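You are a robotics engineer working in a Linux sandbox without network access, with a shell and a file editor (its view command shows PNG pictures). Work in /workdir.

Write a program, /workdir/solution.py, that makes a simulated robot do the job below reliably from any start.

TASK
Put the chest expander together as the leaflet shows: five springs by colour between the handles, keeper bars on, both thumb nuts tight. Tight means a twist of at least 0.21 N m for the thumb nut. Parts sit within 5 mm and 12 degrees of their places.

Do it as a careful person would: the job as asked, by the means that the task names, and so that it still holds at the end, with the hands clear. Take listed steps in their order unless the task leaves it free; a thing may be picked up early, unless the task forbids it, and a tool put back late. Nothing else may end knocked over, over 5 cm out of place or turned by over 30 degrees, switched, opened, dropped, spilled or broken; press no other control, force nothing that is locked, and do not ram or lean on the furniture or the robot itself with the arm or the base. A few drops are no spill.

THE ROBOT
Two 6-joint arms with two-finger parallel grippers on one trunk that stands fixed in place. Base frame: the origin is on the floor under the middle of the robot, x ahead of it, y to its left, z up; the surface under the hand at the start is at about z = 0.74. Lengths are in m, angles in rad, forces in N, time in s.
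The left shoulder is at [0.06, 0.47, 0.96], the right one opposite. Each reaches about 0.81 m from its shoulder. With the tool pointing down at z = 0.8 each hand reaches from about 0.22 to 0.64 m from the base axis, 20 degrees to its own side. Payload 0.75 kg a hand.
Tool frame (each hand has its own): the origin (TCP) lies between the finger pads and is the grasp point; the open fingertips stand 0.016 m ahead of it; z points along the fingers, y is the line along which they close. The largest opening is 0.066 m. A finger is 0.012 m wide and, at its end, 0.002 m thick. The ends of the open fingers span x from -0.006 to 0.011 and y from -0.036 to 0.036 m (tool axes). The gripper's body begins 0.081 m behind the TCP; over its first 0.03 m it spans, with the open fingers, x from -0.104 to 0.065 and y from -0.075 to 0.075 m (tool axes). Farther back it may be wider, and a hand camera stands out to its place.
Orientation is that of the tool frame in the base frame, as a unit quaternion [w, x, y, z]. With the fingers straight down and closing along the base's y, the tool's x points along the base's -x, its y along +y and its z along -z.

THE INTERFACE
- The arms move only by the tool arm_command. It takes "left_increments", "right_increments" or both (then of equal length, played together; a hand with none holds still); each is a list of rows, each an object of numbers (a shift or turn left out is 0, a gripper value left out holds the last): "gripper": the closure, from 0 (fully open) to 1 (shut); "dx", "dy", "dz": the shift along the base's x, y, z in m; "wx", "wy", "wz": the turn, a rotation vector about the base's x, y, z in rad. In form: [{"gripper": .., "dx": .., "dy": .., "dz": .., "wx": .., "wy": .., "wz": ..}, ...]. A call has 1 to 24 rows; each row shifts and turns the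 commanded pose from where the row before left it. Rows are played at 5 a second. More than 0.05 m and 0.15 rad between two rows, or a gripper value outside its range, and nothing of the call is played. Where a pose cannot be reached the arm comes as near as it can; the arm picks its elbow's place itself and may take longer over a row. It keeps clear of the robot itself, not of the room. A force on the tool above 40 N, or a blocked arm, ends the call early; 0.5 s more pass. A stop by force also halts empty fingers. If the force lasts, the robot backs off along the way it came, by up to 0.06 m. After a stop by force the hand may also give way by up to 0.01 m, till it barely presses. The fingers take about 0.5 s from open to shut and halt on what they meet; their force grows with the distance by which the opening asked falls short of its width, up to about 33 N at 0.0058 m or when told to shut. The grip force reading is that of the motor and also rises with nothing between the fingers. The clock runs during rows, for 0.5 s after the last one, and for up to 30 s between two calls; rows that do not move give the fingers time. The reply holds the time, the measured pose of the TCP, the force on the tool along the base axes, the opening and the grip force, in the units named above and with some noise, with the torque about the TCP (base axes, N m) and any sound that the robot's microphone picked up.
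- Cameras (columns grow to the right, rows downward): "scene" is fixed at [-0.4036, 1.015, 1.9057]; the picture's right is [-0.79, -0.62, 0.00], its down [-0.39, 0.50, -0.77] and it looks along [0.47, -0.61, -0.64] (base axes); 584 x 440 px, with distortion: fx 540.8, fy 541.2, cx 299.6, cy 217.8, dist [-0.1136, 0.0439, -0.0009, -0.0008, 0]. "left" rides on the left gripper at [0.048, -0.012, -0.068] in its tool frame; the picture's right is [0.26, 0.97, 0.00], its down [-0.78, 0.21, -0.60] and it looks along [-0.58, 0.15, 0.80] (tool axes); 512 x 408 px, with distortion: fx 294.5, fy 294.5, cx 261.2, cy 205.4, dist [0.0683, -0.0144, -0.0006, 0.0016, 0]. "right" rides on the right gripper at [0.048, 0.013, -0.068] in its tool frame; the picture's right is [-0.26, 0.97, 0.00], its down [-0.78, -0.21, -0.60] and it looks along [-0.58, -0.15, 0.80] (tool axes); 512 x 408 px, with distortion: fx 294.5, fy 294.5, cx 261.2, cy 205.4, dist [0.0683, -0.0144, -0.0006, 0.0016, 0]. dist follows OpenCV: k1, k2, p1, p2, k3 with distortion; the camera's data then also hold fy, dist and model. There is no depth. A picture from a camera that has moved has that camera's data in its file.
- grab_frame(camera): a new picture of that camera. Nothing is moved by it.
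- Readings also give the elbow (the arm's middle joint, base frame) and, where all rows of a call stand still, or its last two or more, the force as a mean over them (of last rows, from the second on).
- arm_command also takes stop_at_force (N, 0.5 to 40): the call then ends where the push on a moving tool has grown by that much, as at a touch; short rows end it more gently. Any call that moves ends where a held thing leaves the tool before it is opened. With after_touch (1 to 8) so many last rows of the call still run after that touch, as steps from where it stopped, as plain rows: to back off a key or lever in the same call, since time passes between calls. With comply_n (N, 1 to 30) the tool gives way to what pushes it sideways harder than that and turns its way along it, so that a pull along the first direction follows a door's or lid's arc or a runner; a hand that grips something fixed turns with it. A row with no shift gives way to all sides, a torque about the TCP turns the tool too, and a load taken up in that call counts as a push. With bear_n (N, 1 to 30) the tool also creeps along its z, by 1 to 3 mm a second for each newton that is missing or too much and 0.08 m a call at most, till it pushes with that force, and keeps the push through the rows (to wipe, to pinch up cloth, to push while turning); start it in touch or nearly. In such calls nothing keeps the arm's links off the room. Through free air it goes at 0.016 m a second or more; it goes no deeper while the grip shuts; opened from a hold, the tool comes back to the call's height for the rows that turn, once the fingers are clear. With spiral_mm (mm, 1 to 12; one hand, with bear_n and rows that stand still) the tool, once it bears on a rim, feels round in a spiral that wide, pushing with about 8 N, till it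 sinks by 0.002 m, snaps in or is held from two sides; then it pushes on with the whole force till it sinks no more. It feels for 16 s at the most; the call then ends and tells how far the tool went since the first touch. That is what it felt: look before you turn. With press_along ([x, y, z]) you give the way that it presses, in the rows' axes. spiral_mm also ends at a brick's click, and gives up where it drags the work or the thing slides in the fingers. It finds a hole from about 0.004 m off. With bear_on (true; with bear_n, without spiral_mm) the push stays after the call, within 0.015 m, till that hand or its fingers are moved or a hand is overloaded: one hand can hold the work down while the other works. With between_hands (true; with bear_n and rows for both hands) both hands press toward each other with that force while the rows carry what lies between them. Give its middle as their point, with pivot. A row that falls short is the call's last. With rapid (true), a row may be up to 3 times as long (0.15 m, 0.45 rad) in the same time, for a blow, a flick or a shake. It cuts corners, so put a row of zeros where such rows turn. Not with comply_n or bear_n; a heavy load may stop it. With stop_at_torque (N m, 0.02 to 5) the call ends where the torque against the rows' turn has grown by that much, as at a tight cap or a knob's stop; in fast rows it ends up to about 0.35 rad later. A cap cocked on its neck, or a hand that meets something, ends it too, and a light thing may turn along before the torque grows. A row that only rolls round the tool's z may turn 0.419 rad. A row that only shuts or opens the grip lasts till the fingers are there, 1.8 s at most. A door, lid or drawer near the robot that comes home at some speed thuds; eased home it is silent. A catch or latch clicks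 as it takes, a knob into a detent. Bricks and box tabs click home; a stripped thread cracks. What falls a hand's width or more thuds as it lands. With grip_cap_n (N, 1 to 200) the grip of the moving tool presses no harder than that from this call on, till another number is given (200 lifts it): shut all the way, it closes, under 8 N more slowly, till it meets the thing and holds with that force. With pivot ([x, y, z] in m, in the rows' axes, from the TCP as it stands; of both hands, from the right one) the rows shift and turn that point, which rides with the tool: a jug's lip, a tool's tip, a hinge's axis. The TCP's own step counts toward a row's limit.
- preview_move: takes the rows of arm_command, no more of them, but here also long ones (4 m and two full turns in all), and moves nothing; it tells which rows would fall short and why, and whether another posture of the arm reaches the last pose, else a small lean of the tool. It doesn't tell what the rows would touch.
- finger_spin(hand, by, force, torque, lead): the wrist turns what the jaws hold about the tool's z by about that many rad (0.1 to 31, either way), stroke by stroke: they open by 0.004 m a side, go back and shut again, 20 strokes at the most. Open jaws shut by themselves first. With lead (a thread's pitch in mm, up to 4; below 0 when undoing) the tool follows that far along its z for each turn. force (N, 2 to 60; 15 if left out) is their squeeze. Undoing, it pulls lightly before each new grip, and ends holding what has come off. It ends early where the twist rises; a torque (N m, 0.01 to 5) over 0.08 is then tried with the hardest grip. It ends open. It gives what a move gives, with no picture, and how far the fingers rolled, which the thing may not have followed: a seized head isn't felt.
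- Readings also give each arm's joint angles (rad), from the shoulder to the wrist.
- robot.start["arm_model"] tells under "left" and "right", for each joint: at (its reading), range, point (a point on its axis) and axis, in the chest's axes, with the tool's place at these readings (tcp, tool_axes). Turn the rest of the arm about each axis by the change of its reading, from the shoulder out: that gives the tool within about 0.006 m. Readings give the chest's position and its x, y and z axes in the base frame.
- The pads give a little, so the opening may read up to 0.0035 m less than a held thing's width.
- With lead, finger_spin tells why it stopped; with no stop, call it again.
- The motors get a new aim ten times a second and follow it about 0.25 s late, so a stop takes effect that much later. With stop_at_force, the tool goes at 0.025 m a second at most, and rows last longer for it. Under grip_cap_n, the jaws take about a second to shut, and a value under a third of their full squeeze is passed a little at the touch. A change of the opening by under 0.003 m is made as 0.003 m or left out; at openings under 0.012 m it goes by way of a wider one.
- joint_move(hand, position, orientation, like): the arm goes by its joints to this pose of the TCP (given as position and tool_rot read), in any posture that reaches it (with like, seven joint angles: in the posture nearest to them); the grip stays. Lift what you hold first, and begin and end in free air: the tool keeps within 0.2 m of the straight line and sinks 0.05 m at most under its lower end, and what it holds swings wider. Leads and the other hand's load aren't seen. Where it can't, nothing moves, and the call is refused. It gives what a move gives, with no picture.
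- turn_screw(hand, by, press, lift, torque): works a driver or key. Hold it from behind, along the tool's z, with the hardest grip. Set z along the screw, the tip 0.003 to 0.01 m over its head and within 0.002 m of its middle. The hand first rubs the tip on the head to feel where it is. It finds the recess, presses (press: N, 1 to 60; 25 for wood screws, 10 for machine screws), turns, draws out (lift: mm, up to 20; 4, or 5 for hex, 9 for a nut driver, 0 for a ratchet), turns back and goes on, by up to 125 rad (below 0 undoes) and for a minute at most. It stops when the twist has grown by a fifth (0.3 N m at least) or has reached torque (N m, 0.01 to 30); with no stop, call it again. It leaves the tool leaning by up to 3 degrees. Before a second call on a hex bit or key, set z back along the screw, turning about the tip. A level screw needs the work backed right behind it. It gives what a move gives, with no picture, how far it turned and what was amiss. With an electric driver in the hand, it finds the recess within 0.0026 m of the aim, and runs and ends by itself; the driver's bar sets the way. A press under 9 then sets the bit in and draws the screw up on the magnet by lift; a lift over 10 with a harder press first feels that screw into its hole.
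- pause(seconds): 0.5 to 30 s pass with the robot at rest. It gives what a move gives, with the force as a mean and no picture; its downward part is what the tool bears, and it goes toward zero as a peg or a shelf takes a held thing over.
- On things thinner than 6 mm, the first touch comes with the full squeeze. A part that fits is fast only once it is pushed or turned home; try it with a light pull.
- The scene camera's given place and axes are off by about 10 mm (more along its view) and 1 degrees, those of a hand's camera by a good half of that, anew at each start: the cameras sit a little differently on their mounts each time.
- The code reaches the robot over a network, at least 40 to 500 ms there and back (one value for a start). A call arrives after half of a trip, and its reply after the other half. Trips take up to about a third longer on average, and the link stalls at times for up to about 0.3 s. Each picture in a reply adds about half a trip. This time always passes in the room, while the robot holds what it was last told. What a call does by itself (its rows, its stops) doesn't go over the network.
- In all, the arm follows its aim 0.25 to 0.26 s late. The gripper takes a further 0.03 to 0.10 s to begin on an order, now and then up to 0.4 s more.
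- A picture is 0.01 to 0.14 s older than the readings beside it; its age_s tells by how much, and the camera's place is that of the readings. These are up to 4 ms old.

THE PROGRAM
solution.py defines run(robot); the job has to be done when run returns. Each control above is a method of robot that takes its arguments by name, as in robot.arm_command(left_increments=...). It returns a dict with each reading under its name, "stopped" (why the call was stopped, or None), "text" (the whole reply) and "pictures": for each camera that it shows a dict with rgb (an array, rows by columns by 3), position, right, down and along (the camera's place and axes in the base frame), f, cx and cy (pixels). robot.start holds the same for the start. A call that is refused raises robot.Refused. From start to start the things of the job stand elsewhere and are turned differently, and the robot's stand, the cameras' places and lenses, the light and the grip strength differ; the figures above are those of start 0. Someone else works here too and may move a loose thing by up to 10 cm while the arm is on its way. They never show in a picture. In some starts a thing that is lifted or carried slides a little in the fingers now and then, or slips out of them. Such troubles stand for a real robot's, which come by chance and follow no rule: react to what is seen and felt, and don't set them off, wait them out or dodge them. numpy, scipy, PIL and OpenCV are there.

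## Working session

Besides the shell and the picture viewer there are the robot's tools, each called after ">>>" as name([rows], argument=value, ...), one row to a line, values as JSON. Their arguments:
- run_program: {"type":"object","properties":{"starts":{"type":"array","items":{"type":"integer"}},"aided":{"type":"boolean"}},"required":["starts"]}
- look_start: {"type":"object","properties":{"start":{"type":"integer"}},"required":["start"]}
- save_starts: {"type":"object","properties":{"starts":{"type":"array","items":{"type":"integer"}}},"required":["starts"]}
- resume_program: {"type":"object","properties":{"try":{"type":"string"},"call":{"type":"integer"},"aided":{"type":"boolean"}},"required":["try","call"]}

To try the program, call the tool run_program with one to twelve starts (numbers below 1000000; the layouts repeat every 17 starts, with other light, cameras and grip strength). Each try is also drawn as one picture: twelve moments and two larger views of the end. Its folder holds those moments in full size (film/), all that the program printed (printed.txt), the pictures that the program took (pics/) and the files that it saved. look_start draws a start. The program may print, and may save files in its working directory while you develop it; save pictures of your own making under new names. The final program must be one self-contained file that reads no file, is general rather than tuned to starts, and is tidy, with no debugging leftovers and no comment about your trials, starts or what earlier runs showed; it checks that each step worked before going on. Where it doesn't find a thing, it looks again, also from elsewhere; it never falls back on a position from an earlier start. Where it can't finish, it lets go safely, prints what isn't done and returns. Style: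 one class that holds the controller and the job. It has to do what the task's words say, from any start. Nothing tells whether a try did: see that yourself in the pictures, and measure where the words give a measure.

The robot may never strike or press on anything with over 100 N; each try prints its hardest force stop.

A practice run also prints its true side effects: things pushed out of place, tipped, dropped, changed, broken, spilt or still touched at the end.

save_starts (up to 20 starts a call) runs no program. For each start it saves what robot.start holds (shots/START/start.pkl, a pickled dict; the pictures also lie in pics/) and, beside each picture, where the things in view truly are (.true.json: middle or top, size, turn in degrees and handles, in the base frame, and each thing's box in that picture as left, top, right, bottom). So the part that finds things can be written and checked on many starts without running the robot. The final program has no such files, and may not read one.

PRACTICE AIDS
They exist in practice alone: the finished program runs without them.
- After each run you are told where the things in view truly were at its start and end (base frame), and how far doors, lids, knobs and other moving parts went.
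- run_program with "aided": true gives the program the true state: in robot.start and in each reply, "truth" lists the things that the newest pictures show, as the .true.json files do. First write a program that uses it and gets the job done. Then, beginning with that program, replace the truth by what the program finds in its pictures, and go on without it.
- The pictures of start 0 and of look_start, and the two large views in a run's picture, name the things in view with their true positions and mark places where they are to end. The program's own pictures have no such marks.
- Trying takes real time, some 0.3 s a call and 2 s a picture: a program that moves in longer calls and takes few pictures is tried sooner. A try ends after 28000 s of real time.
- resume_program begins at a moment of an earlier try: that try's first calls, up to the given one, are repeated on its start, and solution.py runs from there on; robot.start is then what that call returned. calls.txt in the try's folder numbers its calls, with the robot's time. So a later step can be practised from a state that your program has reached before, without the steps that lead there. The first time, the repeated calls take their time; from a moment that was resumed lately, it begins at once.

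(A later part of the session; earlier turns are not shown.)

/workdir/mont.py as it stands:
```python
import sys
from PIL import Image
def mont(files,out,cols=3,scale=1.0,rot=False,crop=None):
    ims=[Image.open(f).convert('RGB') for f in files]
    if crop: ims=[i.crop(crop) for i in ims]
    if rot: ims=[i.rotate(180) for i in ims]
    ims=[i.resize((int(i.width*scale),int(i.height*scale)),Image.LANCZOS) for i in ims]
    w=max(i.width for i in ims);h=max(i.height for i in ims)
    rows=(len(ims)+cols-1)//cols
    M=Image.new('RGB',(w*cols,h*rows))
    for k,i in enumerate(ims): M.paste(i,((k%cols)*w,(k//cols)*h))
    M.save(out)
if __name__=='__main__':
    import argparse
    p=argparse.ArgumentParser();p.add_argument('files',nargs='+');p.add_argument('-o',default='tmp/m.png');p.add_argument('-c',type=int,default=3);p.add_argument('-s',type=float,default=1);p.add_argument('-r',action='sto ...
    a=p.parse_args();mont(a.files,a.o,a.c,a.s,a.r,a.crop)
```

>>> run_program(starts=[13,14,15,16,17,18,19,21,23,26,27,28])

```text
start 13: the program ran to its end; ended at 640 s after 546 calls; force stops 0; side effects: none; picture: runs/024_start13/film.png
truly, at the start (base frame, m): expander handle middle [0.555, 0.175, 0.756], turned -97.0 degrees; expander handle middle [0.52, 0.345, 0.764], turned 90.0 degrees; yellow expander spring middle [0.597, -0.282, 0.759], turned 1.0 degrees; blue expander spring middle [0.597, -0.24, 0.759], turned 1.0 degrees; red expander spring middle [0.6, -0.408, 0.759], turned 1.0 degrees; blue expander spring middle [0.599, -0.366, 0.759], turned 1.0 degrees; yellow expander spring middle [0.598, -0.324, 0.759], turned 1.0 degrees; keeper bar middle [0.64, 0.38, 0.752], turned 0.0 degrees; keeper bar middle [0.695,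 0.38, 0.752], turned 0.0 degrees; thumb nut middle [0.48, 0.452, 0.755], turned -90.0 degrees; thumb nut middle [0.546, 0.462, 0.755], turned 145.0 degrees; expander spring board middle [0.598, -0.324, 0.749], turned -89.0 degrees; expander parts board middle [0.58, 0.38, 0.744], turned -90.0 degrees
truly, at the end (base frame, m): expander handle middle [0.555, 0.175, 0.756], turned -97.0 degrees; expander handle middle [0.52, 0.345, 0.764], turned 90.0 degrees; yellow expander spring middle [0.597, -0.282, 0.759], turned 1.0 degrees; blue expander spring middle [0.597, -0.24, 0.759], turned 1.0 degrees; red expander spring middle [0.6, -0.408, 0.759], turned 1.0 degrees; blue expander spring middle [0.599, -0.366, 0.759], turned 1.0 degrees; yellow expander spring middle [0.598, -0.324, 0.759], turned 1.0 degrees; keeper bar middle [0.64, 0.38, 0.752], turned 0.0 degrees; keeper bar middle [0.695, 0.38, 0.752], turned 0.0 degrees; thumb nut middle [0.48, 0.452, 0.755], turned -90.0 degrees; thumb nut middle [0.546, 0.462, 0.755], turned 145.0 degrees; expander parts board middle [0.58, 0.38, 0.744], turned -90.0 degrees; expander spring board middle [0.598, -0.324, 0.749], turned -89.0 degrees; massage ball middle [0.086, -0.716, 0.776], turned 90.0 degrees; massage ball middle [0.155, -0.785, 0.776], turned 90.0 degrees
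UNDONE ['the whole expander'] t 640 wall 538

start 14: the program ran to its end; ended at 1648 s after 1246 calls; force stops 0; side effects: none; picture: runs/024_start14/film.png
truly, at the start (base frame, m): expander handle middle [0.492, 0.22, 0.756], turned -148.0 degrees; expander handle middle [0.42, 0.395, 0.764], turned 90.0 degrees; yellow expander spring middle [0.488, -0.23, 0.759], turned -13.0 degrees; blue expander spring middle [0.497, -0.189, 0.759], turned -13.0 degrees; red expander spring middle [0.458, -0.353, 0.759], turned -13.0 degrees; blue expander spring middle [0.468, -0.312, 0.759], turned -13.0 degrees; yellow expander spring middle [0.478, -0.271, 0.759], turned -13.0 degrees; keeper bar middle [0.54, 0.43, 0.752], turned 0.0 degrees; keeper bar middle [0.604, 0.44, 0.752], turned -158.0 degrees; thumb nut middle [0.38, 0.502, 0.755], turned -90.0 degrees; thumb nut middle [0.455, 0.502, 0.755], turned -90.0 degrees; expander parts board middle [0.48, 0.43, 0.744], turned -90.0 degrees; expander spring board middle [0.478, -0.271, 0.749], turned -103.0 degrees; expander leaflet middle [0.767, 0.103, 0.873], turned -89.0 degrees
truly, at the end (base frame, m): expander handle middle [0.37, 0.248, 0.756], turned -91.0 degrees; expander handle middle [0.357, -0.078, 0.756], turned 89.0 degrees; yellow expander spring middle [0.308, 0.085, 0.751], turned 88.0 degrees; blue expander spring middle [0.391, 0.083, 0.751], turned 88.0 degrees; red expander spring middle [0.363, 0.084, 0.751], turned 88.0 degrees; blue expander spring middle [0.335, 0.084, 0.751], turned 88.0 degrees; yellow expander spring middle [0.419, 0.083, 0.751], turned 88.0 degrees; keeper bar middle [0.358, -0.035, 0.757], turned 89.0 degrees; keeper bar middle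 [0.368, 0.205, 0.757], turned -92.0 degrees; thumb nut middle [0.358, -0.035, 0.769], turned -168.0 degrees; thumb nut middle [0.369, 0.205, 0.769], turned -137.0 degrees; expander parts board middle [0.48, 0.43, 0.744], turned -90.0 degrees; expander spring board middle [0.478, -0.271, 0.749], turned -103.0 degrees
UNDONE [] t 1648 wall 3516

start 15: the program ran to its end; ended at 1455 s after 1073 calls; force stops 0; side effects: none; picture: runs/024_start15/film.png
truly, at the start (base frame, m): expander handle middle [0.435, 0.221, 0.756], turned -93.0 degrees; expander handle middle [0.428, 0.404, 0.764], turned 86.0 degrees; yellow expander spring middle [0.494, -0.235, 0.759], turned -20.0 degrees; blue expander spring middle [0.508, -0.195, 0.759], turned -20.0 degrees; red expander spring middle [0.451, -0.353, 0.759], turned -20.0 degrees; blue expander spring middle [0.466, -0.314, 0.759], turned -20.0 degrees; yellow expander spring middle [0.48, -0.274, 0.759], turned -20.0 degrees; keeper bar middle [0.55, 0.431, 0.752], turned -4.0 degrees; keeper bar middle [0.605, 0.428, 0.752], turned -4.0 degrees; thumb nut middle [0.395, 0.514, 0.755], turned -94.0 degrees; thumb nut middle [0.47, 0.509, 0.755], turned -94.0 degrees; expander parts board middle [0.49, 0.435, 0.744], turned -94.0 degrees; expander spring board middle [0.48, -0.274, 0.749], turned -110.0 degrees
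truly, at the end (base frame, m): expander handle middle [0.361, 0.259, 0.757], turned -91.0 degrees; expander handle middle [0.355, -0.067, 0.756], turned 89.0 degrees; yellow expander spring middle [0.302, 0.096, 0.751], turned 89.0 degrees; blue expander spring middle [0.33, 0.095, 0.751], turned 89.0 degrees; red expander spring middle [0.358, 0.095, 0.751], turned 89.0 degrees; blue expander spring middle [0.387, 0.094, 0.751], turned 89.0 degrees; yellow expander spring middle [0.415, 0.094, 0.751], turned 89.0 degrees; keeper bar middle [0.356, -0.024, 0.757], turned -91.0 degrees; keeper bar middle [0.359, 0.216, 0.757], turned 89.0 degrees; thumb nut middle [0.356, -0.024, 0.769], turned 159.0 degrees; thumb nut middle [0.36, 0.216, 0.769], turned -154.0 degrees; expander parts board middle [0.49, 0.435, 0.744], turned -94.0 degrees; expander spring board middle [0.48, -0.274, 0.749], turned -110.0 degrees
UNDONE [] t 1455 wall 2859

start 16: the program ran to its end; ended at 2249 s after 1691 calls; force stops 0; side effects: none; picture: runs/024_start16/film.png
truly, at the start (base frame, m): expander handle middle [0.561, 0.233, 0.756], turned -99.0 degrees; expander handle middle [0.476, 0.414, 0.764], turned 87.0 degrees; yellow expander spring middle [0.562, -0.226, 0.759], turned -12.0 degrees; blue expander spring middle [0.57, -0.185, 0.759], turned -12.0 degrees; red expander spring middle [0.536, -0.35, 0.759], turned -12.0 degrees; blue expander spring middle [0.545, -0.309, 0.759], turned -12.0 degrees; yellow expander spring middle [0.553, -0.267, 0.759], turned -12.0 degrees; keeper bar middle [0.598, 0.443, 0.752], turned -3.0 degrees; keeper bar middle [0.653, 0.44, 0.752], turned -3.0 degrees; thumb nut middle [0.434, 0.517, 0.755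], turned 53.0 degrees; thumb nut middle [0.516, 0.519, 0.755], turned -93.0 degrees; expander spring board middle [0.553, -0.267, 0.749], turned -102.0 degrees
truly, at the end (base frame, m): expander handle middle [0.422, 0.242, 0.756], turned -96.0 degrees; expander handle middle [0.382, -0.082, 0.756], turned 83.0 degrees; yellow expander spring middle [0.346, 0.085, 0.751], turned 83.0 degrees; blue expander spring middle [0.374, 0.082, 0.751], turned 83.0 degrees; red expander spring middle [0.402, 0.078, 0.751], turned 83.0 degrees; blue expander spring middle [0.43, 0.075, 0.751], turned 83.0 degrees; yellow expander spring middle [0.458, 0.072, 0.751], turned 83.0 degrees; keeper bar middle [0.387, -0.04, 0.757], turned 83.0 degrees; keeper bar middle [0.417, 0.199, 0.757], turned 83.0 degrees; thumb nut middle [0.387, -0.039, 0.769], turned -36.0 degrees; thumb nut middle [0.417, 0.199, 0.769], turned -169.0 degrees; expander parts board middle [0.538, 0.446, 0.744], turned -93.0 degrees; expander spring board middle [0.552, -0.271, 0.749], turned -101.0 degrees; expander leaflet middle [0.814, 0.11, 0.873], turned -88.0 degrees
Traceback (most recent call last):
  File "solution.py", line 1820, in run
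    try: s.work()
         ~~~~~~^^
  File "solution.py", line 1723, in work
    failures = 0 if self.attempt(partial(self.next_step, failures)) else failures + 1
                    ~~~~~~~~~~~~^^^^^^^^^^^^^^^^^^^^^^^^^^^^^^^^^^^
  File "solution.py", line 1732, in attempt
    action()
    ~~~~~~^^
  File "solution.py", line 1791, in next_step
    if time.time()-T0>s.limit: raise TimeoutError('dev limit')
                               ^^^^^^^^^^^^^^^^^^^^^^^^^^^^^^^
TimeoutError: dev limit
UNDONE ['tightening the right thumb nut'] t 2249 wall 4697

start 17: the program ran to its end; ended at 2097 s after 1173 calls; force stops 0; side effects: none; picture: runs/024_start17/film.png
truly, at the start (base frame, m): expander handle middle [0.5, 0.074, 0.756], turned -95.0 degrees; expander handle middle [0.44, 0.247, 0.764], turned 82.0 degrees; yellow expander spring middle [0.476, -0.382, 0.759], turned -8.0 degrees; blue expander spring middle [0.482, -0.341, 0.759], turned -8.0 degrees; red expander spring middle [0.458, -0.507, 0.759], turned -8.0 degrees; blue expander spring middle [0.464, -0.465, 0.759], turned -8.0 degrees; yellow expander spring middle [0.47, -0.424, 0.759], turned -8.0 degrees; keeper bar middle [0.548, 0.274, 0.752], turned -4.0 degrees; keeper bar middle [0.603, 0.271, 0.752], turned -4.0 degrees; thumb nut middle [0.394, 0.358, 0.755], turned -94.0 degrees; thumb nut middle [0.475, 0.368, 0.755], turned -136.0 degrees; expander parts board middle [0.488, 0.279, 0.744], turned -94.0 degrees; expander spring board middle [0.47, -0.424, 0.749], turned -98.0 degrees
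truly, at the end (base frame, m): expander handle middle [0.375, 0.098, 0.757], turned -92.0 degrees; expander handle middle [0.362, -0.228, 0.756], turned 88.0 degrees; yellow expander spring middle [0.313, -0.064, 0.751], turned 88.0 degrees; blue expander spring middle [0.397, -0.068, 0.751], turned 88.0 degrees; red expander spring middle [0.369, -0.067, 0.751], turned 88.0 degrees; blue expander spring middle [0.341, -0.066, 0.751], turned 88.0 degrees; yellow expander spring middle [0.424, -0.069, 0.751], turned 88.0 degrees; keeper bar middle [0.364, -0.186, 0.757], turned -92.0 degrees; keeper bar middle [0.373, 0.055, 0.757], turned 87.0 degrees; thumb nut middle [0.364, -0.185, 0.769], turned 159.0 degrees; thumb nut middle [0.373, 0.055, 0.769], turned 135.0 degrees; expander spring board middle [0.47, -0.424, 0.749], turned -98.0 degrees; expander parts board middle [0.488, 0.279, 0.744], turned -94.0 degrees
UNDONE [] t 2096 wall 3915

start 18: the program ran to its end; ended at 1163 s after 859 calls; force stops 0; side effects: none; picture: runs/024_start18/film.png
truly, at the start (base frame, m): expander handle middle [0.56, 0.216, 0.756], turned -99.0 degrees; expander handle middle [0.47, 0.398, 0.764], turned 89.0 degrees; yellow expander spring middle [0.524, -0.228, 0.759], turned 0.0 degrees; blue expander spring middle [0.524, -0.186, 0.759], turned 0.0 degrees; red expander spring middle [0.524, -0.354, 0.759], turned 0.0 degrees; blue expander spring middle [0.524, -0.312, 0.759], turned 0.0 degrees; yellow expander spring middle [0.524, -0.27, 0.759], turned 0.0 degrees; keeper bar middle [0.59, 0.43, 0.752], turned -1.0 degrees; keeper bar middle [0.645, 0.429, 0.752], turned -1.0 degrees; thumb nut middle [0.444, 0.504, 0.755], turned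 43.0 degrees; thumb nut middle [0.496, 0.499, 0.755], turned -58.0 degrees; expander parts board middle [0.53, 0.432, 0.744], turned -91.0 degrees; expander spring board middle [0.524, -0.27, 0.749], turned -90.0 degrees
truly, at the end (base frame, m): expander handle middle [0.405, 0.239, 0.756], turned -89.0 degrees; expander handle middle [0.41, -0.087, 0.756], turned 91.0 degrees; yellow expander spring middle [0.525, -0.353, 0.759], turned 0.0 degrees; blue expander spring middle [0.436, 0.076, 0.751], turned 91.0 degrees; red expander spring middle [0.409, 0.076, 0.751], turned 91.0 degrees; blue expander spring middle [0.379, 0.076, 0.751], turned 91.0 degrees; yellow expander spring middle [0.352, 0.076, 0.751], turned 91.0 degrees; keeper bar middle [0.478, -0.418, 0.744], turned -90.0 degrees; keeper bar middle [0.645, 0.429, 0.752], turned -1.0 degrees; thumb nut middle [0.482, -0.474, 0.747], turned -82.0 degrees; thumb nut middle [0.496, 0.499, 0.755], turned -58.0 degrees; expander parts board middle [0.53, 0.432, 0.744], turned -91.0 degrees; expander spring board middle [0.524, -0.27, 0.749], turned -90.0 degrees; massage ball middle [0.105, -0.735, 0.776], turned 90.0 degrees
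UNDONE ['spring 5 (yellow spring)', 'the left keeper bar', 'the right keeper bar', 'putting on the left thumb nut', 'running down the left thumb nut', 'tightening the left thumb nut', 'putting on the right thumb nut', 'running down the right thumb nut', 'tightening the right thumb nut'] t 1163 wall 1081

start 19: the program ran to its end; ended at 1374 s after 1040 calls; force stops 0; side effects: none; picture: runs/024_start19/film.png
truly, at the start (base frame, m): expander handle middle [0.535, 0.179, 0.756], turned -81.0 degrees; expander handle middle [0.485, 0.354, 0.764], turned 91.0 degrees; yellow expander spring middle [0.513, -0.278, 0.759], turned 7.0 degrees; blue expander spring middle [0.509, -0.236, 0.759], turned 7.0 degrees; red expander spring middle [0.528, -0.403, 0.759], turned 7.0 degrees; blue expander spring middle [0.523, -0.362, 0.759], turned 7.0 degrees; yellow expander spring middle [0.518, -0.32, 0.759], turned 7.0 degrees; keeper bar middle [0.605, 0.39, 0.752], turned 1.0 degrees; keeper bar middle [0.66, 0.391, 0.752], turned 1.0 degrees; thumb nut middle [0.444, 0.461, 0.755], turned -89.0 degrees; thumb nut middle [0.519, 0.461, 0.755], turned -89.0 degrees; expander parts board middle [0.545, 0.39, 0.744], turned -89.0 degrees
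truly, at the end (base frame, m): expander handle middle [0.412, 0.189, 0.756], turned -92.0 degrees; expander handle middle [0.41, -0.139, 0.756], turned 90.0 degrees; yellow expander spring middle [0.466, 0.024, 0.751], turned 90.0 degrees; blue expander spring middle [0.439, 0.024, 0.751], turned 90.0 degrees; red expander spring middle [0.41, 0.025, 0.751], turned 90.0 degrees; blue expander spring middle [0.383, 0.025, 0.751], turned 90.0 degrees; yellow expander spring middle [0.355, 0.026, 0.751], turned 90.0 degrees; keeper bar middle [0.411, -0.096, 0.757], turned -90.0 degrees; keeper bar middle [0.412, 0.145, 0.757], turned 88.0 degrees; thumb nut middle [0.476, -0.545, 0.747], turned 147.0 degrees; thumb nut middle [0.411, 0.146, 0.772], turned -132.0 degrees; expander parts board middle [0.545, 0.39, 0.744], turned -89.0 degrees; expander spring board middle [0.518, -0.32, 0.749], turned -83.0 degrees
UNDONE ['running down the left thumb nut', 'tightening the left thumb nut', 'putting on the right thumb nut', 'running down the right thumb nut', 'tightening the right thumb nut'] t 1374 wall 2276

start 21: the program ran to its end; ended at 1670 s after 1265 calls; force stops 0; side effects: none; picture: runs/024_start21/film.png
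truly, at the start (base frame, m): expander handle middle [0.496, 0.242, 0.756], turned -86.0 degrees; expander handle middle [0.424, 0.403, 0.764], turned 90.0 degrees; yellow expander spring middle [0.48, -0.214, 0.759], turned -9.0 degrees; blue expander spring middle [0.487, -0.172, 0.759], turned -9.0 degrees; red expander spring middle [0.462, -0.338, 0.759], turned -9.0 degrees; blue expander spring middle [0.468, -0.297, 0.759], turned -9.0 degrees; yellow expander spring middle [0.474, -0.255, 0.759], turned -9.0 degrees; keeper bar middle [0.544, 0.437, 0.752], turned 0.0 degrees; keeper bar middle [0.599, 0.437, 0.752], turned 0.0 degrees; thumb nut middle [0.384, 0.51, 0.755], turned -90.0 degrees; thumb nut middle [0.44, 0.512, 0.755], turned 123.0 degrees; expander spring board middle [0.474, -0.255, 0.749], turned -99.0 degrees; expander parts board middle [0.484, 0.437, 0.744], turned -90.0 degrees
truly, at the end (base frame, m): expander handle middle [0.36, 0.25, 0.757], turned -91.0 degrees; expander handle middle [0.351, -0.076, 0.756], turned 88.0 degrees; yellow expander spring middle [0.3, 0.086, 0.751], turned 88.0 degrees; blue expander spring middle [0.384, 0.084, 0.751], turned 88.0 degrees; red expander spring middle [0.356, 0.085, 0.751], turned 88.0 degrees; blue expander spring middle [0.328, 0.086, 0.751], turned 89.0 degrees; yellow expander spring middle [0.412, 0.084, 0.751], turned 89.0 degrees; keeper bar middle [0.353, -0.034, 0.757], turned 88.0 degrees; keeper bar middle [0.359, 0.206, 0.757], turned 88.0 degrees; thumb nut middle [0.352, -0.033, 0.769], turned 178.0 degrees; thumb nut middle [0.359, 0.207, 0.769], turned 56.0 degrees; expander parts board middle [0.484, 0.437, 0.744], turned -90.0 degrees; expander spring board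 middle [0.474, -0.255, 0.749], turned -99.0 degrees
UNDONE [] t 1670 wall 3605

start 23: the program ran to its end; ended at 2252 s after 1534 calls; force stops 0; side effects: none; picture: runs/024_start23/film.png
truly, at the start (base frame, m): expander handle middle [0.568, 0.187, 0.756], turned -92.0 degrees; expander handle middle [0.529, 0.347, 0.764], turned 90.0 degrees; yellow expander spring middle [0.56, -0.267, 0.759], turned 7.0 degrees; blue expander spring middle [0.555, -0.226, 0.759], turned 7.0 degrees; red expander spring middle [0.574, -0.393, 0.759], turned 7.0 degrees; blue expander spring middle [0.57, -0.351, 0.759], turned 7.0 degrees; yellow expander spring middle [0.565, -0.309, 0.759], turned 7.0 degrees; keeper bar middle [0.649, 0.382, 0.752], turned 0.0 degrees; keeper bar middle [0.704, 0.382, 0.752], turned 0.0 degrees; thumb nut middle [0.489, 0.454, 0.755], turned -90.0 degrees; thumb nut middle [0.574, 0.457, 0.755], turned -94.0 degrees; expander parts board middle [0.589, 0.382, 0.744], turned -90.0 degrees
truly, at the end (base frame, m): expander handle middle [0.456, 0.192, 0.756], turned -92.0 degrees; expander handle middle [0.446, -0.136, 0.756], turned 89.0 degrees; yellow expander spring middle [0.507, 0.026, 0.751], turned 88.0 degrees; blue expander spring middle [0.478, 0.026, 0.751], turned 88.0 degrees; red expander spring middle [0.45, 0.027, 0.751], turned 88.0 degrees; blue expander spring middle [0.422, 0.028, 0.751], turned 88.0 degrees; yellow expander spring middle [0.394, 0.029, 0.751], turned 88.0 degrees; keeper bar middle [0.446, -0.092, 0.757], turned -92.0 degrees; keeper bar middle [0.454, 0.149, 0.757], turned 88.0 degrees; thumb nut middle [0.447, -0.093, 0.77], turned -129.0 degrees; thumb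 nut middle [0.455, 0.149, 0.769], turned -154.0 degrees; expander spring board middle [0.565, -0.309, 0.749], turned -83.0 degrees; expander parts board middle [0.589, 0.382, 0.744], turned -90.0 degrees; expander leaflet middle [0.89, 0.101, 0.873], turned -78.0 degrees
Traceback (most recent call last):
  File "solution.py", line 1820, in run
    try: s.work()
         ~~~~~~^^
  File "solution.py", line 1723, in work
    failures = 0 if self.attempt(partial(self.next_step, failures)) else failures + 1
                    ~~~~~~~~~~~~^^^^^^^^^^^^^^^^^^^^^^^^^^^^^^^^^^^
  File "solution.py", line 1732, in attempt
    action()
    ~~~~~~^^
  File "solution.py", line 1791, in next_step
    if time.time()-T0>s.limit: raise TimeoutError('dev limit')
                               ^^^^^^^^^^^^^^^^^^^^^^^^^^^^^^^
TimeoutError: dev limit
UNDONE ['tightening the left thumb nut', 'tightening the right thumb nut'] t 2251 wall 4596

start 26: the program ran to its end; ended at 2161 s after 1425 calls; force stops 0; side effects: none; picture: runs/024_start26/film.png
truly, at the start (base frame, m): expander handle middle [0.489, 0.065, 0.756], turned -89.0 degrees; expander handle middle [0.412, 0.246, 0.764], turned 89.0 degrees; yellow expander spring middle [0.469, -0.375, 0.759], turned -5.0 degrees; blue expander spring middle [0.473, -0.333, 0.759], turned -5.0 degrees; red expander spring middle [0.457, -0.5, 0.759], turned -5.0 degrees; blue expander spring middle [0.461, -0.459, 0.759], turned -5.0 degrees; yellow expander spring middle [0.465, -0.417, 0.759], turned -5.0 degrees; keeper bar middle [0.532, 0.28, 0.752], turned -1.0 degrees; keeper bar middle [0.587, 0.279, 0.752], turned -1.0 degrees; thumb nut middle [0.373, 0.353, 0.755], turned -91.0 degrees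; thumb nut middle [0.448, 0.352, 0.755], turned -91.0 degrees; expander parts board middle [0.472, 0.28, 0.744], turned -91.0 degrees; expander spring board middle [0.465, -0.417, 0.749], turned -95.0 degrees
truly, at the end (base frame, m): expander handle middle [0.341, 0.1, 0.756], turned -89.0 degrees; expander handle middle [0.344, -0.226, 0.756], turned 91.0 degrees; yellow expander spring middle [0.399, -0.064, 0.751], turned 91.0 degrees; blue expander spring middle [0.371, -0.064, 0.751], turned 90.0 degrees; red expander spring middle [0.343, -0.065, 0.751], turned 91.0 degrees; blue expander spring middle [0.315, -0.065, 0.751], turned 91.0 degrees; yellow expander spring middle [0.287, -0.065, 0.751], turned 91.0 degrees; keeper bar middle [0.344, -0.183, 0.757], turned 90.0 degrees; keeper bar middle [0.342, 0.056, 0.757], turned 90.0 degrees; thumb nut middle [0.345, -0.183, 0.769], turned -144.0 degrees; thumb nut middle [0.341, 0.057, 0.769], turned -154.0 degrees; expander spring board middle [0.465, -0.417, 0.749], turned -95.0 degrees; expander parts board middle [0.472, 0.28, 0.744], turned -91.0 degrees
Traceback (most recent call last):
  File "solution.py", line 1820, in run
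    try: s.work()
         ~~~~~~^^
  File "solution.py", line 1723, in work
    failures = 0 if self.attempt(partial(self.next_step, failures)) else failures + 1
                    ~~~~~~~~~~~~^^^^^^^^^^^^^^^^^^^^^^^^^^^^^^^^^^^
  File "solution.py", line 1732, in attempt
    action()
    ~~~~~~^^
  File "solution.py", line 1791, in next_step
    if time.time()-T0>s.limit: raise TimeoutError('dev limit')
                               ^^^^^^^^^^^^^^^^^^^^^^^^^^^^^^^
TimeoutError: dev limit
UNDONE ['tightening the right thumb nut'] t 2160 wall 4788

start 27: the program ran to its end; ended at 2906 s after 2313 calls; force stops 0; side effects: none; picture: runs/024_start27/film.png
truly, at the start (base frame, m): expander handle middle [0.49, 0.227, 0.756], turned -83.0 degrees; expander handle middle [0.465, 0.4, 0.764], turned 95.0 degrees; yellow expander spring middle [0.541, -0.232, 0.759], turned -17.0 degrees; blue expander spring middle [0.554, -0.192, 0.759], turned -17.0 degrees; red expander spring middle [0.505, -0.353, 0.759], turned -17.0 degrees; blue expander spring middle [0.517, -0.313, 0.759], turned -17.0 degrees; yellow expander spring middle [0.529, -0.273, 0.759], turned -17.0 degrees; keeper bar middle [0.581, 0.446, 0.752], turned 5.0 degrees; keeper bar middle [0.636, 0.451, 0.752], turned 5.0 degrees; thumb nut middle [0.415, 0.502, 0.755], turned -85.0 degrees; thumb nut middle [0.484, 0.519, 0.755], turned 35.0 degrees; expander parts board middle [0.522, 0.44, 0.744], turned -85.0 degrees
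truly, at the end (base frame, m): expander handle middle [0.522, 0.25, 0.756], turned -105.0 degrees; expander handle middle [0.432, -0.064, 0.756], turned 75.0 degrees; yellow expander spring middle [0.541, -0.232, 0.759], turned -17.0 degrees; blue expander spring middle [0.554, -0.192, 0.759], turned -17.0 degrees; red expander spring middle [0.505, -0.353, 0.759], turned -17.0 degrees; blue expander spring middle [0.517, -0.313, 0.759], turned -17.0 degrees; yellow expander spring middle [0.529, -0.273, 0.759], turned -17.0 degrees; keeper bar middle [0.361, 0.111, 0.744], turned -1.0 degrees; keeper bar middle [0.636, 0.451, 0.752], turned 5.0 degrees; thumb nut middle [0.477, -0.423, 0.747], turned 156.0 degrees; thumb nut middle [0.484, 0.519, 0.755], turned 35.0 degrees; expander parts board middle [0.522, 0.44, 0.744], turned -85.0 degrees; expander spring board middle [0.529, -0.273, 0.749], turned -107.0 degrees; massage ball middle [0.105, -0.735, 0.776], turned 90.0 degrees
UNDONE ['fetching the right thumb nut', 'spring 3 (red spring)', 'spring 2 (blue spring)', 'spring 4 (blue spring)', 'spring 1 (yellow spring)', 'spring 5 (yellow spring)', 'the left keeper bar', 'the right keeper bar', 'putting on the left thumb nut', 'running down the left thumb nut', 'tightening the left thumb nut', 'putting on the right thumb nut', 'running down the right thumb nut', 'tightening the right thumb nut'] t 2906 wall 2245

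start 28: the program ran to its end; ended at 1057 s after 1099 calls; force stops 0; side effects: none; picture: runs/024_start28/film.png
truly, at the start (base frame, m): expander handle middle [0.572, 0.19, 0.756], turned -96.0 degrees; expander handle middle [0.545, 0.358, 0.764], turned 4.0 degrees; yellow expander spring middle [0.64, -0.274, 0.759], turned 1.0 degrees; blue expander spring middle [0.639, -0.232, 0.759], turned 1.0 degrees; red expander spring middle [0.643, -0.4, 0.759], turned 1.0 degrees; blue expander spring middle [0.642, -0.358, 0.759], turned 1.0 degrees; yellow expander spring middle [0.641, -0.316, 0.759], turned 1.0 degrees; keeper bar middle [0.647, 0.399, 0.752], turned 3.0 degrees; keeper bar middle [0.702, 0.402, 0.752], turned 3.0 degrees; thumb nut middle [0.484, 0.462, 0.755], turned -87.0 degrees; thumb nut middle [0.558, 0.466, 0.755], turned -87.0 degrees
truly, at the end (base frame, m): expander handle middle [0.451, -0.157, 0.756], turned 87.0 degrees; yellow expander spring middle [0.64, -0.274, 0.759], turned 1.0 degrees; blue expander spring middle [0.639, -0.232, 0.759], turned 1.0 degrees; red expander spring middle [0.643, -0.4, 0.759], turned 1.0 degrees; blue expander spring middle [0.642, -0.358, 0.759], turned 1.0 degrees; yellow expander spring middle [0.641, -0.316, 0.759], turned 1.0 degrees; keeper bar middle [0.647, 0.399, 0.752], turned 3.0 degrees; keeper bar middle [0.713, 0.402, 0.752], turned 3.0 degrees; thumb nut middle [0.484, 0.462, 0.755], turned -87.0 degrees; thumb nut middle [0.559, 0.466, 0.755], turned -87.0 degrees; expander parts board middle [0.587, 0.396, 0.744], turned -87.0 degrees; expander spring board middle [0.641, -0.317, 0.749], turned -88.0 degrees
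UNDONE ['fetching the left keeper bar', 'fetching the right keeper bar', 'fetching the right thumb nut', 'spring 3 (red spring)', 'spring 2 (blue spring)', 'spring 4 (blue spring)', 'spring 1 (yellow spring)', 'spring 5 (yellow spring)', 'the left keeper bar', 'the right keeper bar', 'putting on the left thumb nut', 'running down the left thumb nut', 'tightening the left thumb nut', 'putting on the right thumb nut', 'running down the right thumb nut', 'tightening the right thumb nut'] t 1057 wall 977
```

```bash
cd /workdir; for k in 13 18; do echo "== $k"; grep -v "^   L" runs/024_start$k/log.txt | grep -v "STEP\|MARK" | tail -24 | cut -c1-150 ; done; head -40 runs/024_start13/log.txt | cut -c1-170
```

```text
== 13
Trouble: the beige board is not to be seen
Trouble: the beige board is not to be seen
Trouble: the beige board is not to be seen
Trouble: the beige board is not to be seen
Trouble: the beige board is not to be seen
Trouble: the beige board is not to be seen
Trouble: the beige board is not to be seen
Trouble: the beige board is not to be seen
Trouble: the beige board is not to be seen
Trouble: the beige board is not to be seen
Not done: the whole expander
== 18
750 gripped yellow spring 13.0 [-1.1 -1.2 -0.8  0.2  0.2 -0. ]
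757 held yellow spring 13.0 [-0.7  0.5  0.8  1.2 -0.2 -0.3]
759 over yellow spring [ 2.7  2.5 33.4  2.4  2.5 34.3] [-0.7  0.5  0.8  1.  -0.2 -0.3]
Trouble: a handle cannot be made out
766 held yellow spring 13.0 [-0.7  0.4  0.7  0.7 -0.1 -0.2]
771 laid yellow spring [ 1.8 -0.1  2.7 -1.  -0.   0.1] [-1.2, -0.7, 0.2]
777 lies yellow spring [ 1.1 -0.1 -0.   0.1 -0.1 -0. ]
Next: spring 5 (yellow spring)
796 gripped yellow spring 13.0 [-0.3 -0.2 -0.4 -0.2 -0.3  0.2]
803 held yellow spring 13.0 [ 0.3 -0.4  0.3 -1.6  0.7  0.4]
805 over yellow spring [-0.  -3.5 30.7 -1.3 -3.5 28.3] [ 0.4 -0.4  0.2 -1.5  0.7  0.3]
Trouble: a handle cannot be made out
811 held yellow spring 13.0 [ 0.3 -0.4  0.2 -1.8  0.8  0.4]
813 laid yellow spring [-0.5 -0.4  2.3  1.8  0.4 -0.1] [-6.4, -3.1, 3.9]
819 lies yellow spring [-1.5 -0.5 -0.   0.1 -0.1 -0.3]
Next: spring 5 (yellow spring)
833 gripped yellow spring 13.0 [-0.7  0.3  0.   0.6  0.7 -0.1]
840 held yellow spring 13.0 [ 0.2 -0.7  0.2 -2.7 -0.7  0.7]
842 over yellow spring [-1.2 -0.5 27.7 -2.3 -0.6 27.8] [ 0.3 -0.6  0.1 -2.5 -0.7  0.6]
Trouble: a handle cannot be made out
848 held yellow spring 13.0 [ 0.3 -0.6  0.1 -2.7 -0.7  0.7]
851 laid yellow spring [1.7 0.9 2.8 3.1 0.1 0. ] [-4.2, -0.7, 0.2]
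857 lies yellow spring [ 1.1  0.9  0.   0.1 -0.1 -0. ]
Not done: spring 5 (yellow spring), the left keeper bar, the right keeper bar, putting on the left thumb nut, running down the left thumb nut, tighten
MARK 0 0 t 0.0
STEP t 0 wall 2
   L7 l FAIL *be--
   L10 l FAIL *be--
   L13 l FAIL *be--
   L16 l FAIL *be--
   L19 l FAIL *be--
   L22 l FAIL *be--
   L25 l FAIL *be--
   L28 l FAIL *be--
   L31 l FAIL *be--
   L34 l FAIL *be--
   L37 l FAIL *be--
   L40 l FAIL *be--
   L43 l FAIL *be--
   L46 l FAIL *be--
   L49 l FAIL *be--
   L52 l FAIL *be--
   L55 l FAIL *be--
   L58 l FAIL *be--
Trouble: the beige board is not to be seen
MARK 58 58 t 69.7
STEP t 70 wall 64
   L61 l FAIL *be--
   L64 l FAIL *be--
   L67 l FAIL *be--
   L70 l FAIL *be--
   L73 l FAIL *be--
   L76 l FAIL *be--
   L79 l FAIL *be--
   L82 l FAIL *be--
   L85 l FAIL *be--
   L88 l FAIL *be--
   L91 l FAIL *be--
   L94 l FAIL *be--
   L97 l FAIL *be--
   L100 l FAIL *be--
   L103 l FAIL *be--
   L106 l FAIL *be--
   L109 l FAIL *be--
```

```bash
cd /workdir; grep "^   L" runs/024_start18/log.txt | tail -12 | cut -c1-150; python3 mont.py runs/024_start13/L00{07,10,13}.jpg runs/024_start18/L08{38,40,42}.jpg -c 3 2>&1 | tail -1; ls runs/024_start18/L08*.jpg
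```

```text
   L789 r ok *ye74/0/1 ke90/0/1
   L803 r ok *ha-- *ye83/0/2
   L805 l ok *ha85/0/0 re82/0/0 bl86/0/0 bl83/1/2 ye89/0/0 *ye84/0/2
   L811 r ok *ye82/0/1 ke98/0/1
   L819 r ok *ye88/0/1 ke99/0/0 th99/0/0
   L822 r ok da92/0/2 *ha86/0/1 re91/0/1 bl85/0/1 ye87/0/0
   L825 r ok *ye90/0/1 ke99/0/1 th96/0/0
   L828 r ok *ye76/0/1 ke90/0/1
   L840 r ok *ha-- *ye89/0/2
   L842 l ok *ha85/0/0 re79/0/0 bl86/0/0 bl81/0/0 ye91/0/0 *ye86/0/1
   L848 r ok *ye75/0/1 ke96/0/1
   L857 r ok *ye89/0/1 ke99/0/1 th95/0/0
FileNotFoundError: [Errno 2] No such file or directory: 'runs/024_start18/L0838.jpg'
runs/024_start18/L0803.jpg
runs/024_start18/L0805.jpg
runs/024_start18/L0811.jpg
runs/024_start18/L0819.jpg
runs/024_start18/L0822.jpg
runs/024_start18/L0825.jpg
runs/024_start18/L0828.jpg
runs/024_start18/L0840.jpg
runs/024_start18/L0842.jpg
runs/024_start18/L0848.jpg
runs/024_start18/L0857.jpg
```

```bash
cd /workdir; python3 mont.py runs/024_start13/L00{07,10,13}.jpg runs/024_start18/L08{22,40,42}.jpg -c 3; grep -n "^   L.* r .*\*ha" runs/024_start18/log.txt | sed -n '1,200p' | awk '{print $2,$5,$6}' | tr '\n' ';' | cut -c1-1800
```

```text
L107 *ha86/0/3 ha79/0/2;L110 *ha93/0/2 ha90/0/1;L126 *ha91/0/2 ;L144 *ha92/0/1 bl90/0/2;L282 *ha94/0/1 ha81/0/1;L288 *ha94/0/2 ha85/0/0;L302 *ha94/0/1 ha79/0/2;L310 *ha100/0/1 *ha77/0/1;L331 *ha94/0/2 ha73/0/2;L339 *ha93/0/2 ha86/0/1;L352 *ha97/0/1 re95/0/1;L360 *ha85/0/1 *ha80/0/1;L379 *ha92/0/0 re76/0/1;L385 *ha93/0/1 ha74/0/1;L397 *ha96/0/3 ha77/0/2;L405 *ha100/0/1 *ha77/0/2;L434 *ha89/0/2 re83/0/2;L442 *ha93/0/1 ha83/0/1;L448 *ha89/0/1 re86/0/1;L456 *ha85/0/2 *ha70/0/1;L474 *ha-- ha84/1/2;L493 da93/0/1 *ha86/0/2;L512 *ha-- ha83/0/1;L535 da93/0/2 *ha86/0/2;L553 *ha-- ha77/0/1;L572 da94/0/1 *ha80/0/1;L592 *ha-- ha76/0/1;L611 da92/0/1 *ha84/0/1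;L630 *ha-- ha78/0/2;L655 da94/0/2 *ha87/0/2;L675 *ha-- ha73/0/1;L695 da89/0/1 *ha86/0/1;L717 *ha-- ha78/1/2;L736 da94/0/1 *ha84/0/2;L757 *ha-- ha83/0/1;L783 da93/0/2 *ha86/0/2;L803 *ha-- *ye83/0/2;L822 da92/0/2 *ha86/0/1;L840 *ha-- *ye89/0/2;
```

View /workdir/tmp/m.png

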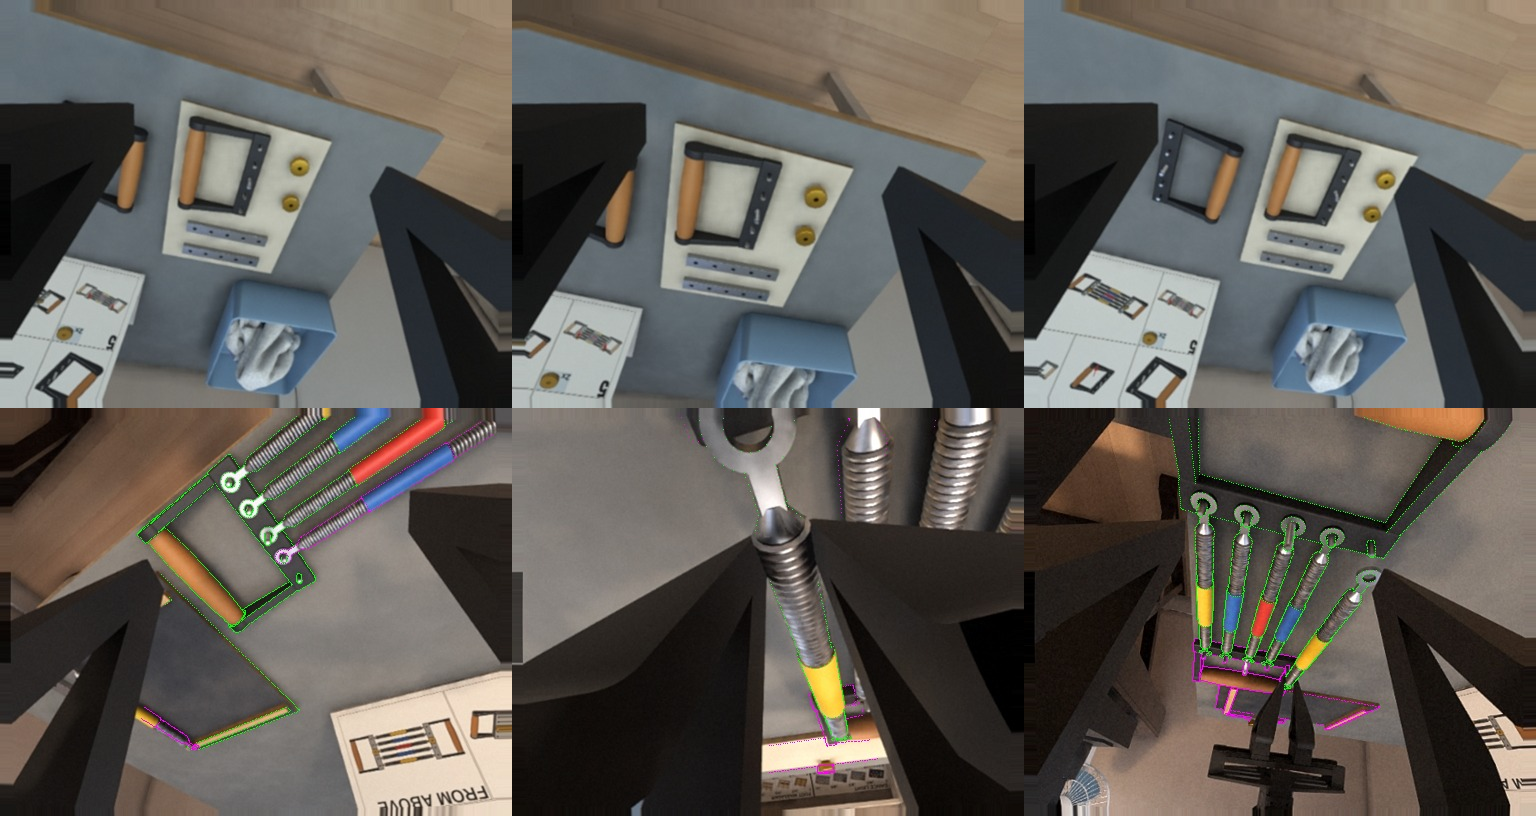

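```bash
cd /workdir; echo == 19; grep -v "STEP\|MARK" runs/024_start19/log.txt | sed -n '/running down/,$p' | grep -v "take thumb\|stroke" | cut -c1-130 | head -70
```

```text
== 19
Next: running down the left thumb nut
   L682 r ok *ha96/0/1
   L685 r ok *ha97/0/1
691 gripped handle 24.7 [-0.4  0.8  0.4 -0.2 -0.2 -0.1]
   L707 l ok *ha91/0/2 *th83/0/3
   L711 l FAIL *ha79/0/2 *th--
Trouble: a thumb nut cannot be made out
   L721 l ok be100/0/1 *ha82/0/1 th85/0/1
Next: running down the left thumb nut
   L724 r ok *ha91/0/0
   L727 r ok *ha94/0/1
733 gripped handle 24.7 [-0.4  0.4  0.8 -0.1  0.2 -0.1]
   L739 l ok *ha87/0/1 *th84/0/2
   L743 l FAIL *ha78/0/1 *th--
Trouble: a thumb nut cannot be made out
   L753 l ok be100/0/0 ha78/0/1 *th85/n/0
Next: running down the left thumb nut
   L756 r ok *ha95/0/1
   L759 r ok *ha95/0/1
764 gripped handle 24.7 [ 0.8 -0.5  0.4  0.1 -0.1  0.1]
   L770 l ok *ha84/0/1 *th80/0/3
   L774 l FAIL *ha75/0/2 *th--
Trouble: a thumb nut cannot be made out
   L784 l ok be100/0/0 *ha82/0/1 th88/0/1
Next: running down the left thumb nut
   L787 r ok *ha97/0/1
   L790 r ok *ha97/0/1
796 gripped handle 24.7 [ 0.4 -0.6  0.3  0.2  0.2 -0.1]
   L802 l ok *ha86/0/1 *th83/0/1
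   L806 l FAIL *ha77/0/1 *th--
Trouble: a thumb nut cannot be made out
   L816 l ok be100/0/0 *ha82/0/1 th82/0/1
Next: running down the left thumb nut
   L819 r ok *ha91/0/1
   L822 r ok *ha94/0/1
828 gripped handle 24.7 [-1.6  1.5 -0.6 -0.4 -0.2 -0.3]
   L834 l ok *ha86/0/1 *th83/0/1
   L838 l ok *ha72/0/1 *th74/0/2
   L848 l FAIL *ha74/0/1 *th--
Trouble: a thumb nut cannot be made out
   L858 l ok be100/0/0 ha76/0/1 *th82/n/0
Next: running down the left thumb nut
   L861 r ok *ha97/0/0
   L864 r ok *ha96/0/2
870 gripped handle 24.7 [ 0.5 -0.7  1.7 -0.3  0.9  0.2]
   L876 l ok *ha84/0/1 *th80/0/2
   L880 l FAIL *ha75/0/2 *th--
Trouble: a thumb nut cannot be made out
   L890 l ok be100/0/1 *ha80/0/1 th82/0/1
Next: running down the left thumb nut
   L893 r ok *ha92/0/0
   L896 r ok *ha94/0/2
906 gripped handle 24.7 [ 1.   0.1  1.  -0.3  0.3 -0.3]
   L912 l ok *ha81/0/1 *th87/0/2
   L916 l FAIL *ha72/0/2 *th--
Trouble: a thumb nut cannot be made out
   L926 l ok be100/0/0 *ha80/0/1 th82/0/1
Next: running down the left thumb nut
   L929 r ok *ha96/0/0
   L932 r ok *ha96/0/2
938 gripped handle 24.7 [-0.6  0.3 -1.  -0.1 -0.1 -0.2]
   L944 l ok *ha82/0/1 *th85/0/1
   L948 l FAIL *ha76/0/2 *th--
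Trouble: a thumb nut cannot be made out
   L958 l ok be100/0/0 ha75/0/1 *th84/n/0
Next: running down the left thumb nut
   L961 r ok *ha96/0/0
   L964 r ok *ha97/0/1
970 gripped handle 24.7 [ 0.4  0.5 -0.4  0.6 -0.1 -0.1]
   L976 l ok *ha83/0/0 *th83/0/2
```

```bash
cd /workdir; echo == 27; grep -v "STEP\|MARK\|^   L" runs/024_start27/log.txt | cut -c1-130 | head -64; echo == 28; grep -v "STEP\|MARK\|^   L" runs/024_start28/log.txt | cut -c1-130 | head -50
```

```text
== 27
site [472.  92. 740.   0.   0.  75.]
Next: the first handle
52 gripped handle 23.3 [ 0.5  0.6  0.8 -0.1  0.1  0.1]
58 held handle 23.3 [ 0.7  0.  -0.9  0.5  0.2 -0.1]
60 laid handle [-0.1 -1.8  2.1 -0.3 -0.3 -0.1] [-7.3, 4.4, 2.2]
66 lies handle [-0.1 -2.2 -0.   0.1 -0.1 -0.5]
Next: the second handle
66 stopover handle left [420.  28. 740.   0.   0.  90.] 0 0
81 gripped handle 23.3 [-0.1 -0.4  0.9  0.1  0.2 -0.2]
88 held handle 23.3 [ 0.8 -0.3 -0.5 -0.6  2.9 -0.1]
90 laid handle [ 1.1  1.   1.8  0.4 -0.2 -0.2] [-11.6, 14.4, 1.7]
96 lies handle [ 0.8 -0.6 -0.  -0.  -0.  -0.3]
Next: the second handle
110 gripped handle 24.7 [ 0.9 -0.2 -0.6 -0.   0.4  0. ]
116 held handle 24.5 [-0.9  0.9  1.2  3.6  0.1  0.1]
125 laid handle [ 0.5  0.3  3.  -1.   0.   0.1] [4.9, 5.4, -3.5]
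131 lies handle [ 0.5  1.8 -0.1  0.1 -0.1  0.2]
Next: fetching the right keeper bar
131 stopover keeper bar left [352. 112. 740.   0.   0.   0.] 0 0
142 gripped keeper bar 19.0 [-0.5  0.4 -0.   0.1 -0.4 -0. ]
149 held keeper bar 19.0 [ 1.2 -0.1  0.4 -0.8  0.2 -0. ]
152 laid keeper bar [-0.2  0.8  2.6  0.8  0.2  0.1] [-5.3, 5.8, -0.5]
158 lies keeper bar [ 0.4  0.5  0.   0.  -0.  -0.1]
Next: fetching the right thumb nut
158 stopover thumb nut left [408.  48. 740.   0.   0. -60.] 0 0
168 gripped thumb nut 26.6 [-1.  -0.3 -0.8  0.5 -0.2  0.4]
175 held thumb nut 26.6 [ 0.9 -0.1  1.2 -0.1  1.5 -0.4]
179 laid thumb nut [-0.8 -0.1  4.6  0.   2.   0.4] [-0.8, 2.5, -0.2]
185 lies thumb nut [-0.1 -0.2 -0.  -0.   0.   0.1]
Next: fetching the right thumb nut
201 gripped thumb nut 25.2 [ 2.7  0.4  1.4 -0.3 -0.1  0.2]
208 held thumb nut 25.0 [-2.   0.  -2.5  0.   3.1 -0.2]
210 laid thumb nut [-0.3  0.   3.4 -3.3 -1.9 -0. ] [-3.6, -0.3, 2.8]
216 lies thumb nut [ 0.8 -0.5 -0.  -0.   0.   1. ]
Next: fetching the right thumb nut
228 gripped thumb nut 25.0 [ 0.2  0.5 -0.6 -0.   0.7 -0.1]
231 held thumb nut 25.0 [-0.1  0.  -0.4 -0.1 -0.4  0. ]
232 laid thumb nut [-0.1  0.2  2.7  0.1  0.2  0.6] [-1.3, 0.2, 2.3]
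238 lies thumb nut [ 0.3  1.5  0.  -0.   0.   1.9]
Next: fetching the right thumb nut
250 gripped thumb nut 25.0 [ 0.  -0.6  0.3  0.3 -0.1 -0.1]
253 held thumb nut 25.0 [-0.  -0.  -1.1 -0.1  0.6  0. ]
254 laid thumb nut [ 0.2  0.7  3.4 -0.5 -0.1  0. ] [1.8, -0.4, 1.7]
260 lies thumb nut [ 0.3  1.   0.  -0.   0.   0.6]
Next: fetching the right thumb nut
270 gripped thumb nut 25.0 [-1.6 -0.4  0.1 -0.1 -0.2 -0.1]
273 held thumb nut 25.0 [ 1.   0.  -1.2 -0.1  0.7  0.1]
274 laid thumb nut [-0.5 -0.   2.5 -1.1  0.4 -0.2] [-4.3, 0.4, 3.9]
280 lies thumb nut [-0.7 -0.   0.  -0.  -0.  -0.6]
Next: fetching the right thumb nut
293 gripped thumb nut 25.0 [-0.4 -0.2 -0.2  0.6 -0.1 -0. ]
296 held thumb nut 25.0 [ 0.6  0.  -0.4 -0.2  0.8  0. ]
298 laid thumb nut [ 1.  -1.3  2.8 -0.6 -0.9 -0.1] [-1.7, 0.3, -2.3]
304 lies thumb nut [ 0.5 -0.5  0.  -0.  -0.   0.3]
Next: fetching the right thumb nut
315 gripped thumb nut 25.0 [ 0.1 -0.1 -0.2  0.2 -0.3 -0.2]
318 held thumb nut 25.0 [ 0.5  0.  -0.9  0.   0.8  0.1]
319 laid thumb nut [-0.2 -0.1  3.3 -0.1 -0.2 -0. ] [-2.2, -0.4, 3.1]
325 lies thumb nut [-0.1  0.4  0.  -0.   0.   0.2]
Next: fetching the right thumb nut
335 gripped thumb nut 25.2 [-0.   0.4  0.1 -0.2 -0.  -0.4]
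338 held thumb nut 25.2 [ 0.4  0.  -0.8 -0.   0.6  0.4]
339 laid thumb nut [-0.3  0.3  3.  -0.5 -0.2 -0.2] [-3.9, -0.6, 2.5]
345 lies thumb nut [ 0.4  1.3 -0.  -0.   0.   0.1]
== 28
site [472.  12. 740.   0.   0.  87.]
Next: the first handle
51 gripped handle 23.2 [-0.3 -1.8 -2.   0.4  0.2 -0.2]
58 held handle 23.2 [-0.4 -0.1  1.   0.   0.4 -0.2]
60 laid handle [ 0.   0.5  3.4  0.4  0.1 -0. ] [-2.9, 3.7, 2.1]
66 lies handle [-1.8 -1.8 -0.   0.  -0.2 -0.3]
Next: the second handle
66 stopover handle left [420.  16. 740.   0.   0. 180.] 0 0
78 gripped handle 23.2 [ 0.1 -0.7  0.   0.1  0.2  0.1]
86 held handle 23.2 [-1.3  0.1  2.   0.8  3.1 -0.1]
88 laid handle [ 0.3 -1.   2.2 -0.1 -0.4  0.1] [-9.8, 12.4, 1.7]
94 lies handle [ 0.1 -1.2  0.  -0.   0.   0. ]
Next: the second handle
107 gripped handle 23.2 [-0.8 -0.2  1.5 -0.1 -0.4  0. ]
114 held handle 23.2 [-0.1  0.1 -0.6  0.1  0.8  0.2]
118 laid handle [0.1 0.1 2.7 0.2 0.3 0. ] [-7.4, -7.3, 2.6]
124 lies handle [ 2.   0.9 -0.  -0.  -0.1  2. ]
Next: the second handle
141 gripped handle 23.2 [-0.1  0.4  0.6  0.1  0.2  0.1]
144 held handle 23.2 [ 0.8 -0.  -1.1 -0.5  0.5 -0. ]
152 laid handle [-0.7  0.8  3.2  0.4  1.3 -0.1] [-1.8, -1.2, -1.9]
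158 lies handle [ 1.7  1.7 -0.1 -0.  -0.   1.3]
Next: the second handle
171 gripped handle 23.2 [-0.1  0.7 -0.2 -0.1  0.3  0.1]
174 held handle 23.2 [ 0.2  0.  -0.1 -0.2  0.3  0.1]
179 laid handle [-0.1  0.   1.6  0.3  1.  -0.1] [-10.1, -9.2, 3.1]
185 lies handle [ 1.3  1.2 -0.1  0.  -0.   1.3]
Next: the second handle
198 gripped handle 23.2 [ 0.1 -1.4  0.1  0.4  0.3  0.1]
201 held handle 23.2 [ 0.1 -0.   0.2 -0.3  0.2 -0.1]
207 laid handle [-0.1  0.2  3.7  0.   0.6 -0.3] [2.3, 0.9, -3.1]
213 lies handle [ 0.7  2.   0.  -0.1 -0.   1.7]
Next: the second handle
225 gripped handle 23.2 [-0.1  0.1  0.3  0.2  0.1  0.3]
228 held handle 23.2 [-1.  -0.1 -0.6 -0.4  0.2 -0.3]
233 laid handle [0.5 0.5 3.  0.  0.5 0. ] [-3.7, -3.6, -1.3]
239 lies handle [ 1.8  2.  -0.1 -0.  -0.   1.5]
Next: the second handle
250 gripped handle 23.2 [-0.6  0.7  0.3 -0.3 -0.1  0. ]
253 held handle 23.2 [ 1.1  0.1 -0.3 -0.   0.6 -0.1]
258 laid handle [ 0.5 -0.1  2.8 -0.3  0.3 -0. ] [6.1, 5.1, -3.4]
264 lies handle [ 1.7  0.6 -0.  -0.  -0.   1.2]
Next: the second handle
278 gripped handle 23.2 [ 0.2  0.4 -0.8 -0.2  0.   0.2]
281 held handle 23.2 [ 0.3  0.   0.9 -0.   0.6 -0.1]
286 laid handle [0.4 0.4 3.8 0.4 0.4 0. ] [4.1, 4.5, -1.6]
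292 lies handle [ 2.2  1.9 -0.  -0.1 -0.1  1.9]
Next: the second handle
306 gripped handle 23.2 [ 0.3  1.1 -0.2 -0.1  0.1 -0.1]
309 held handle 23.2 [ 0.4 -0.   0.  -0.3  0.5  0. ]
```

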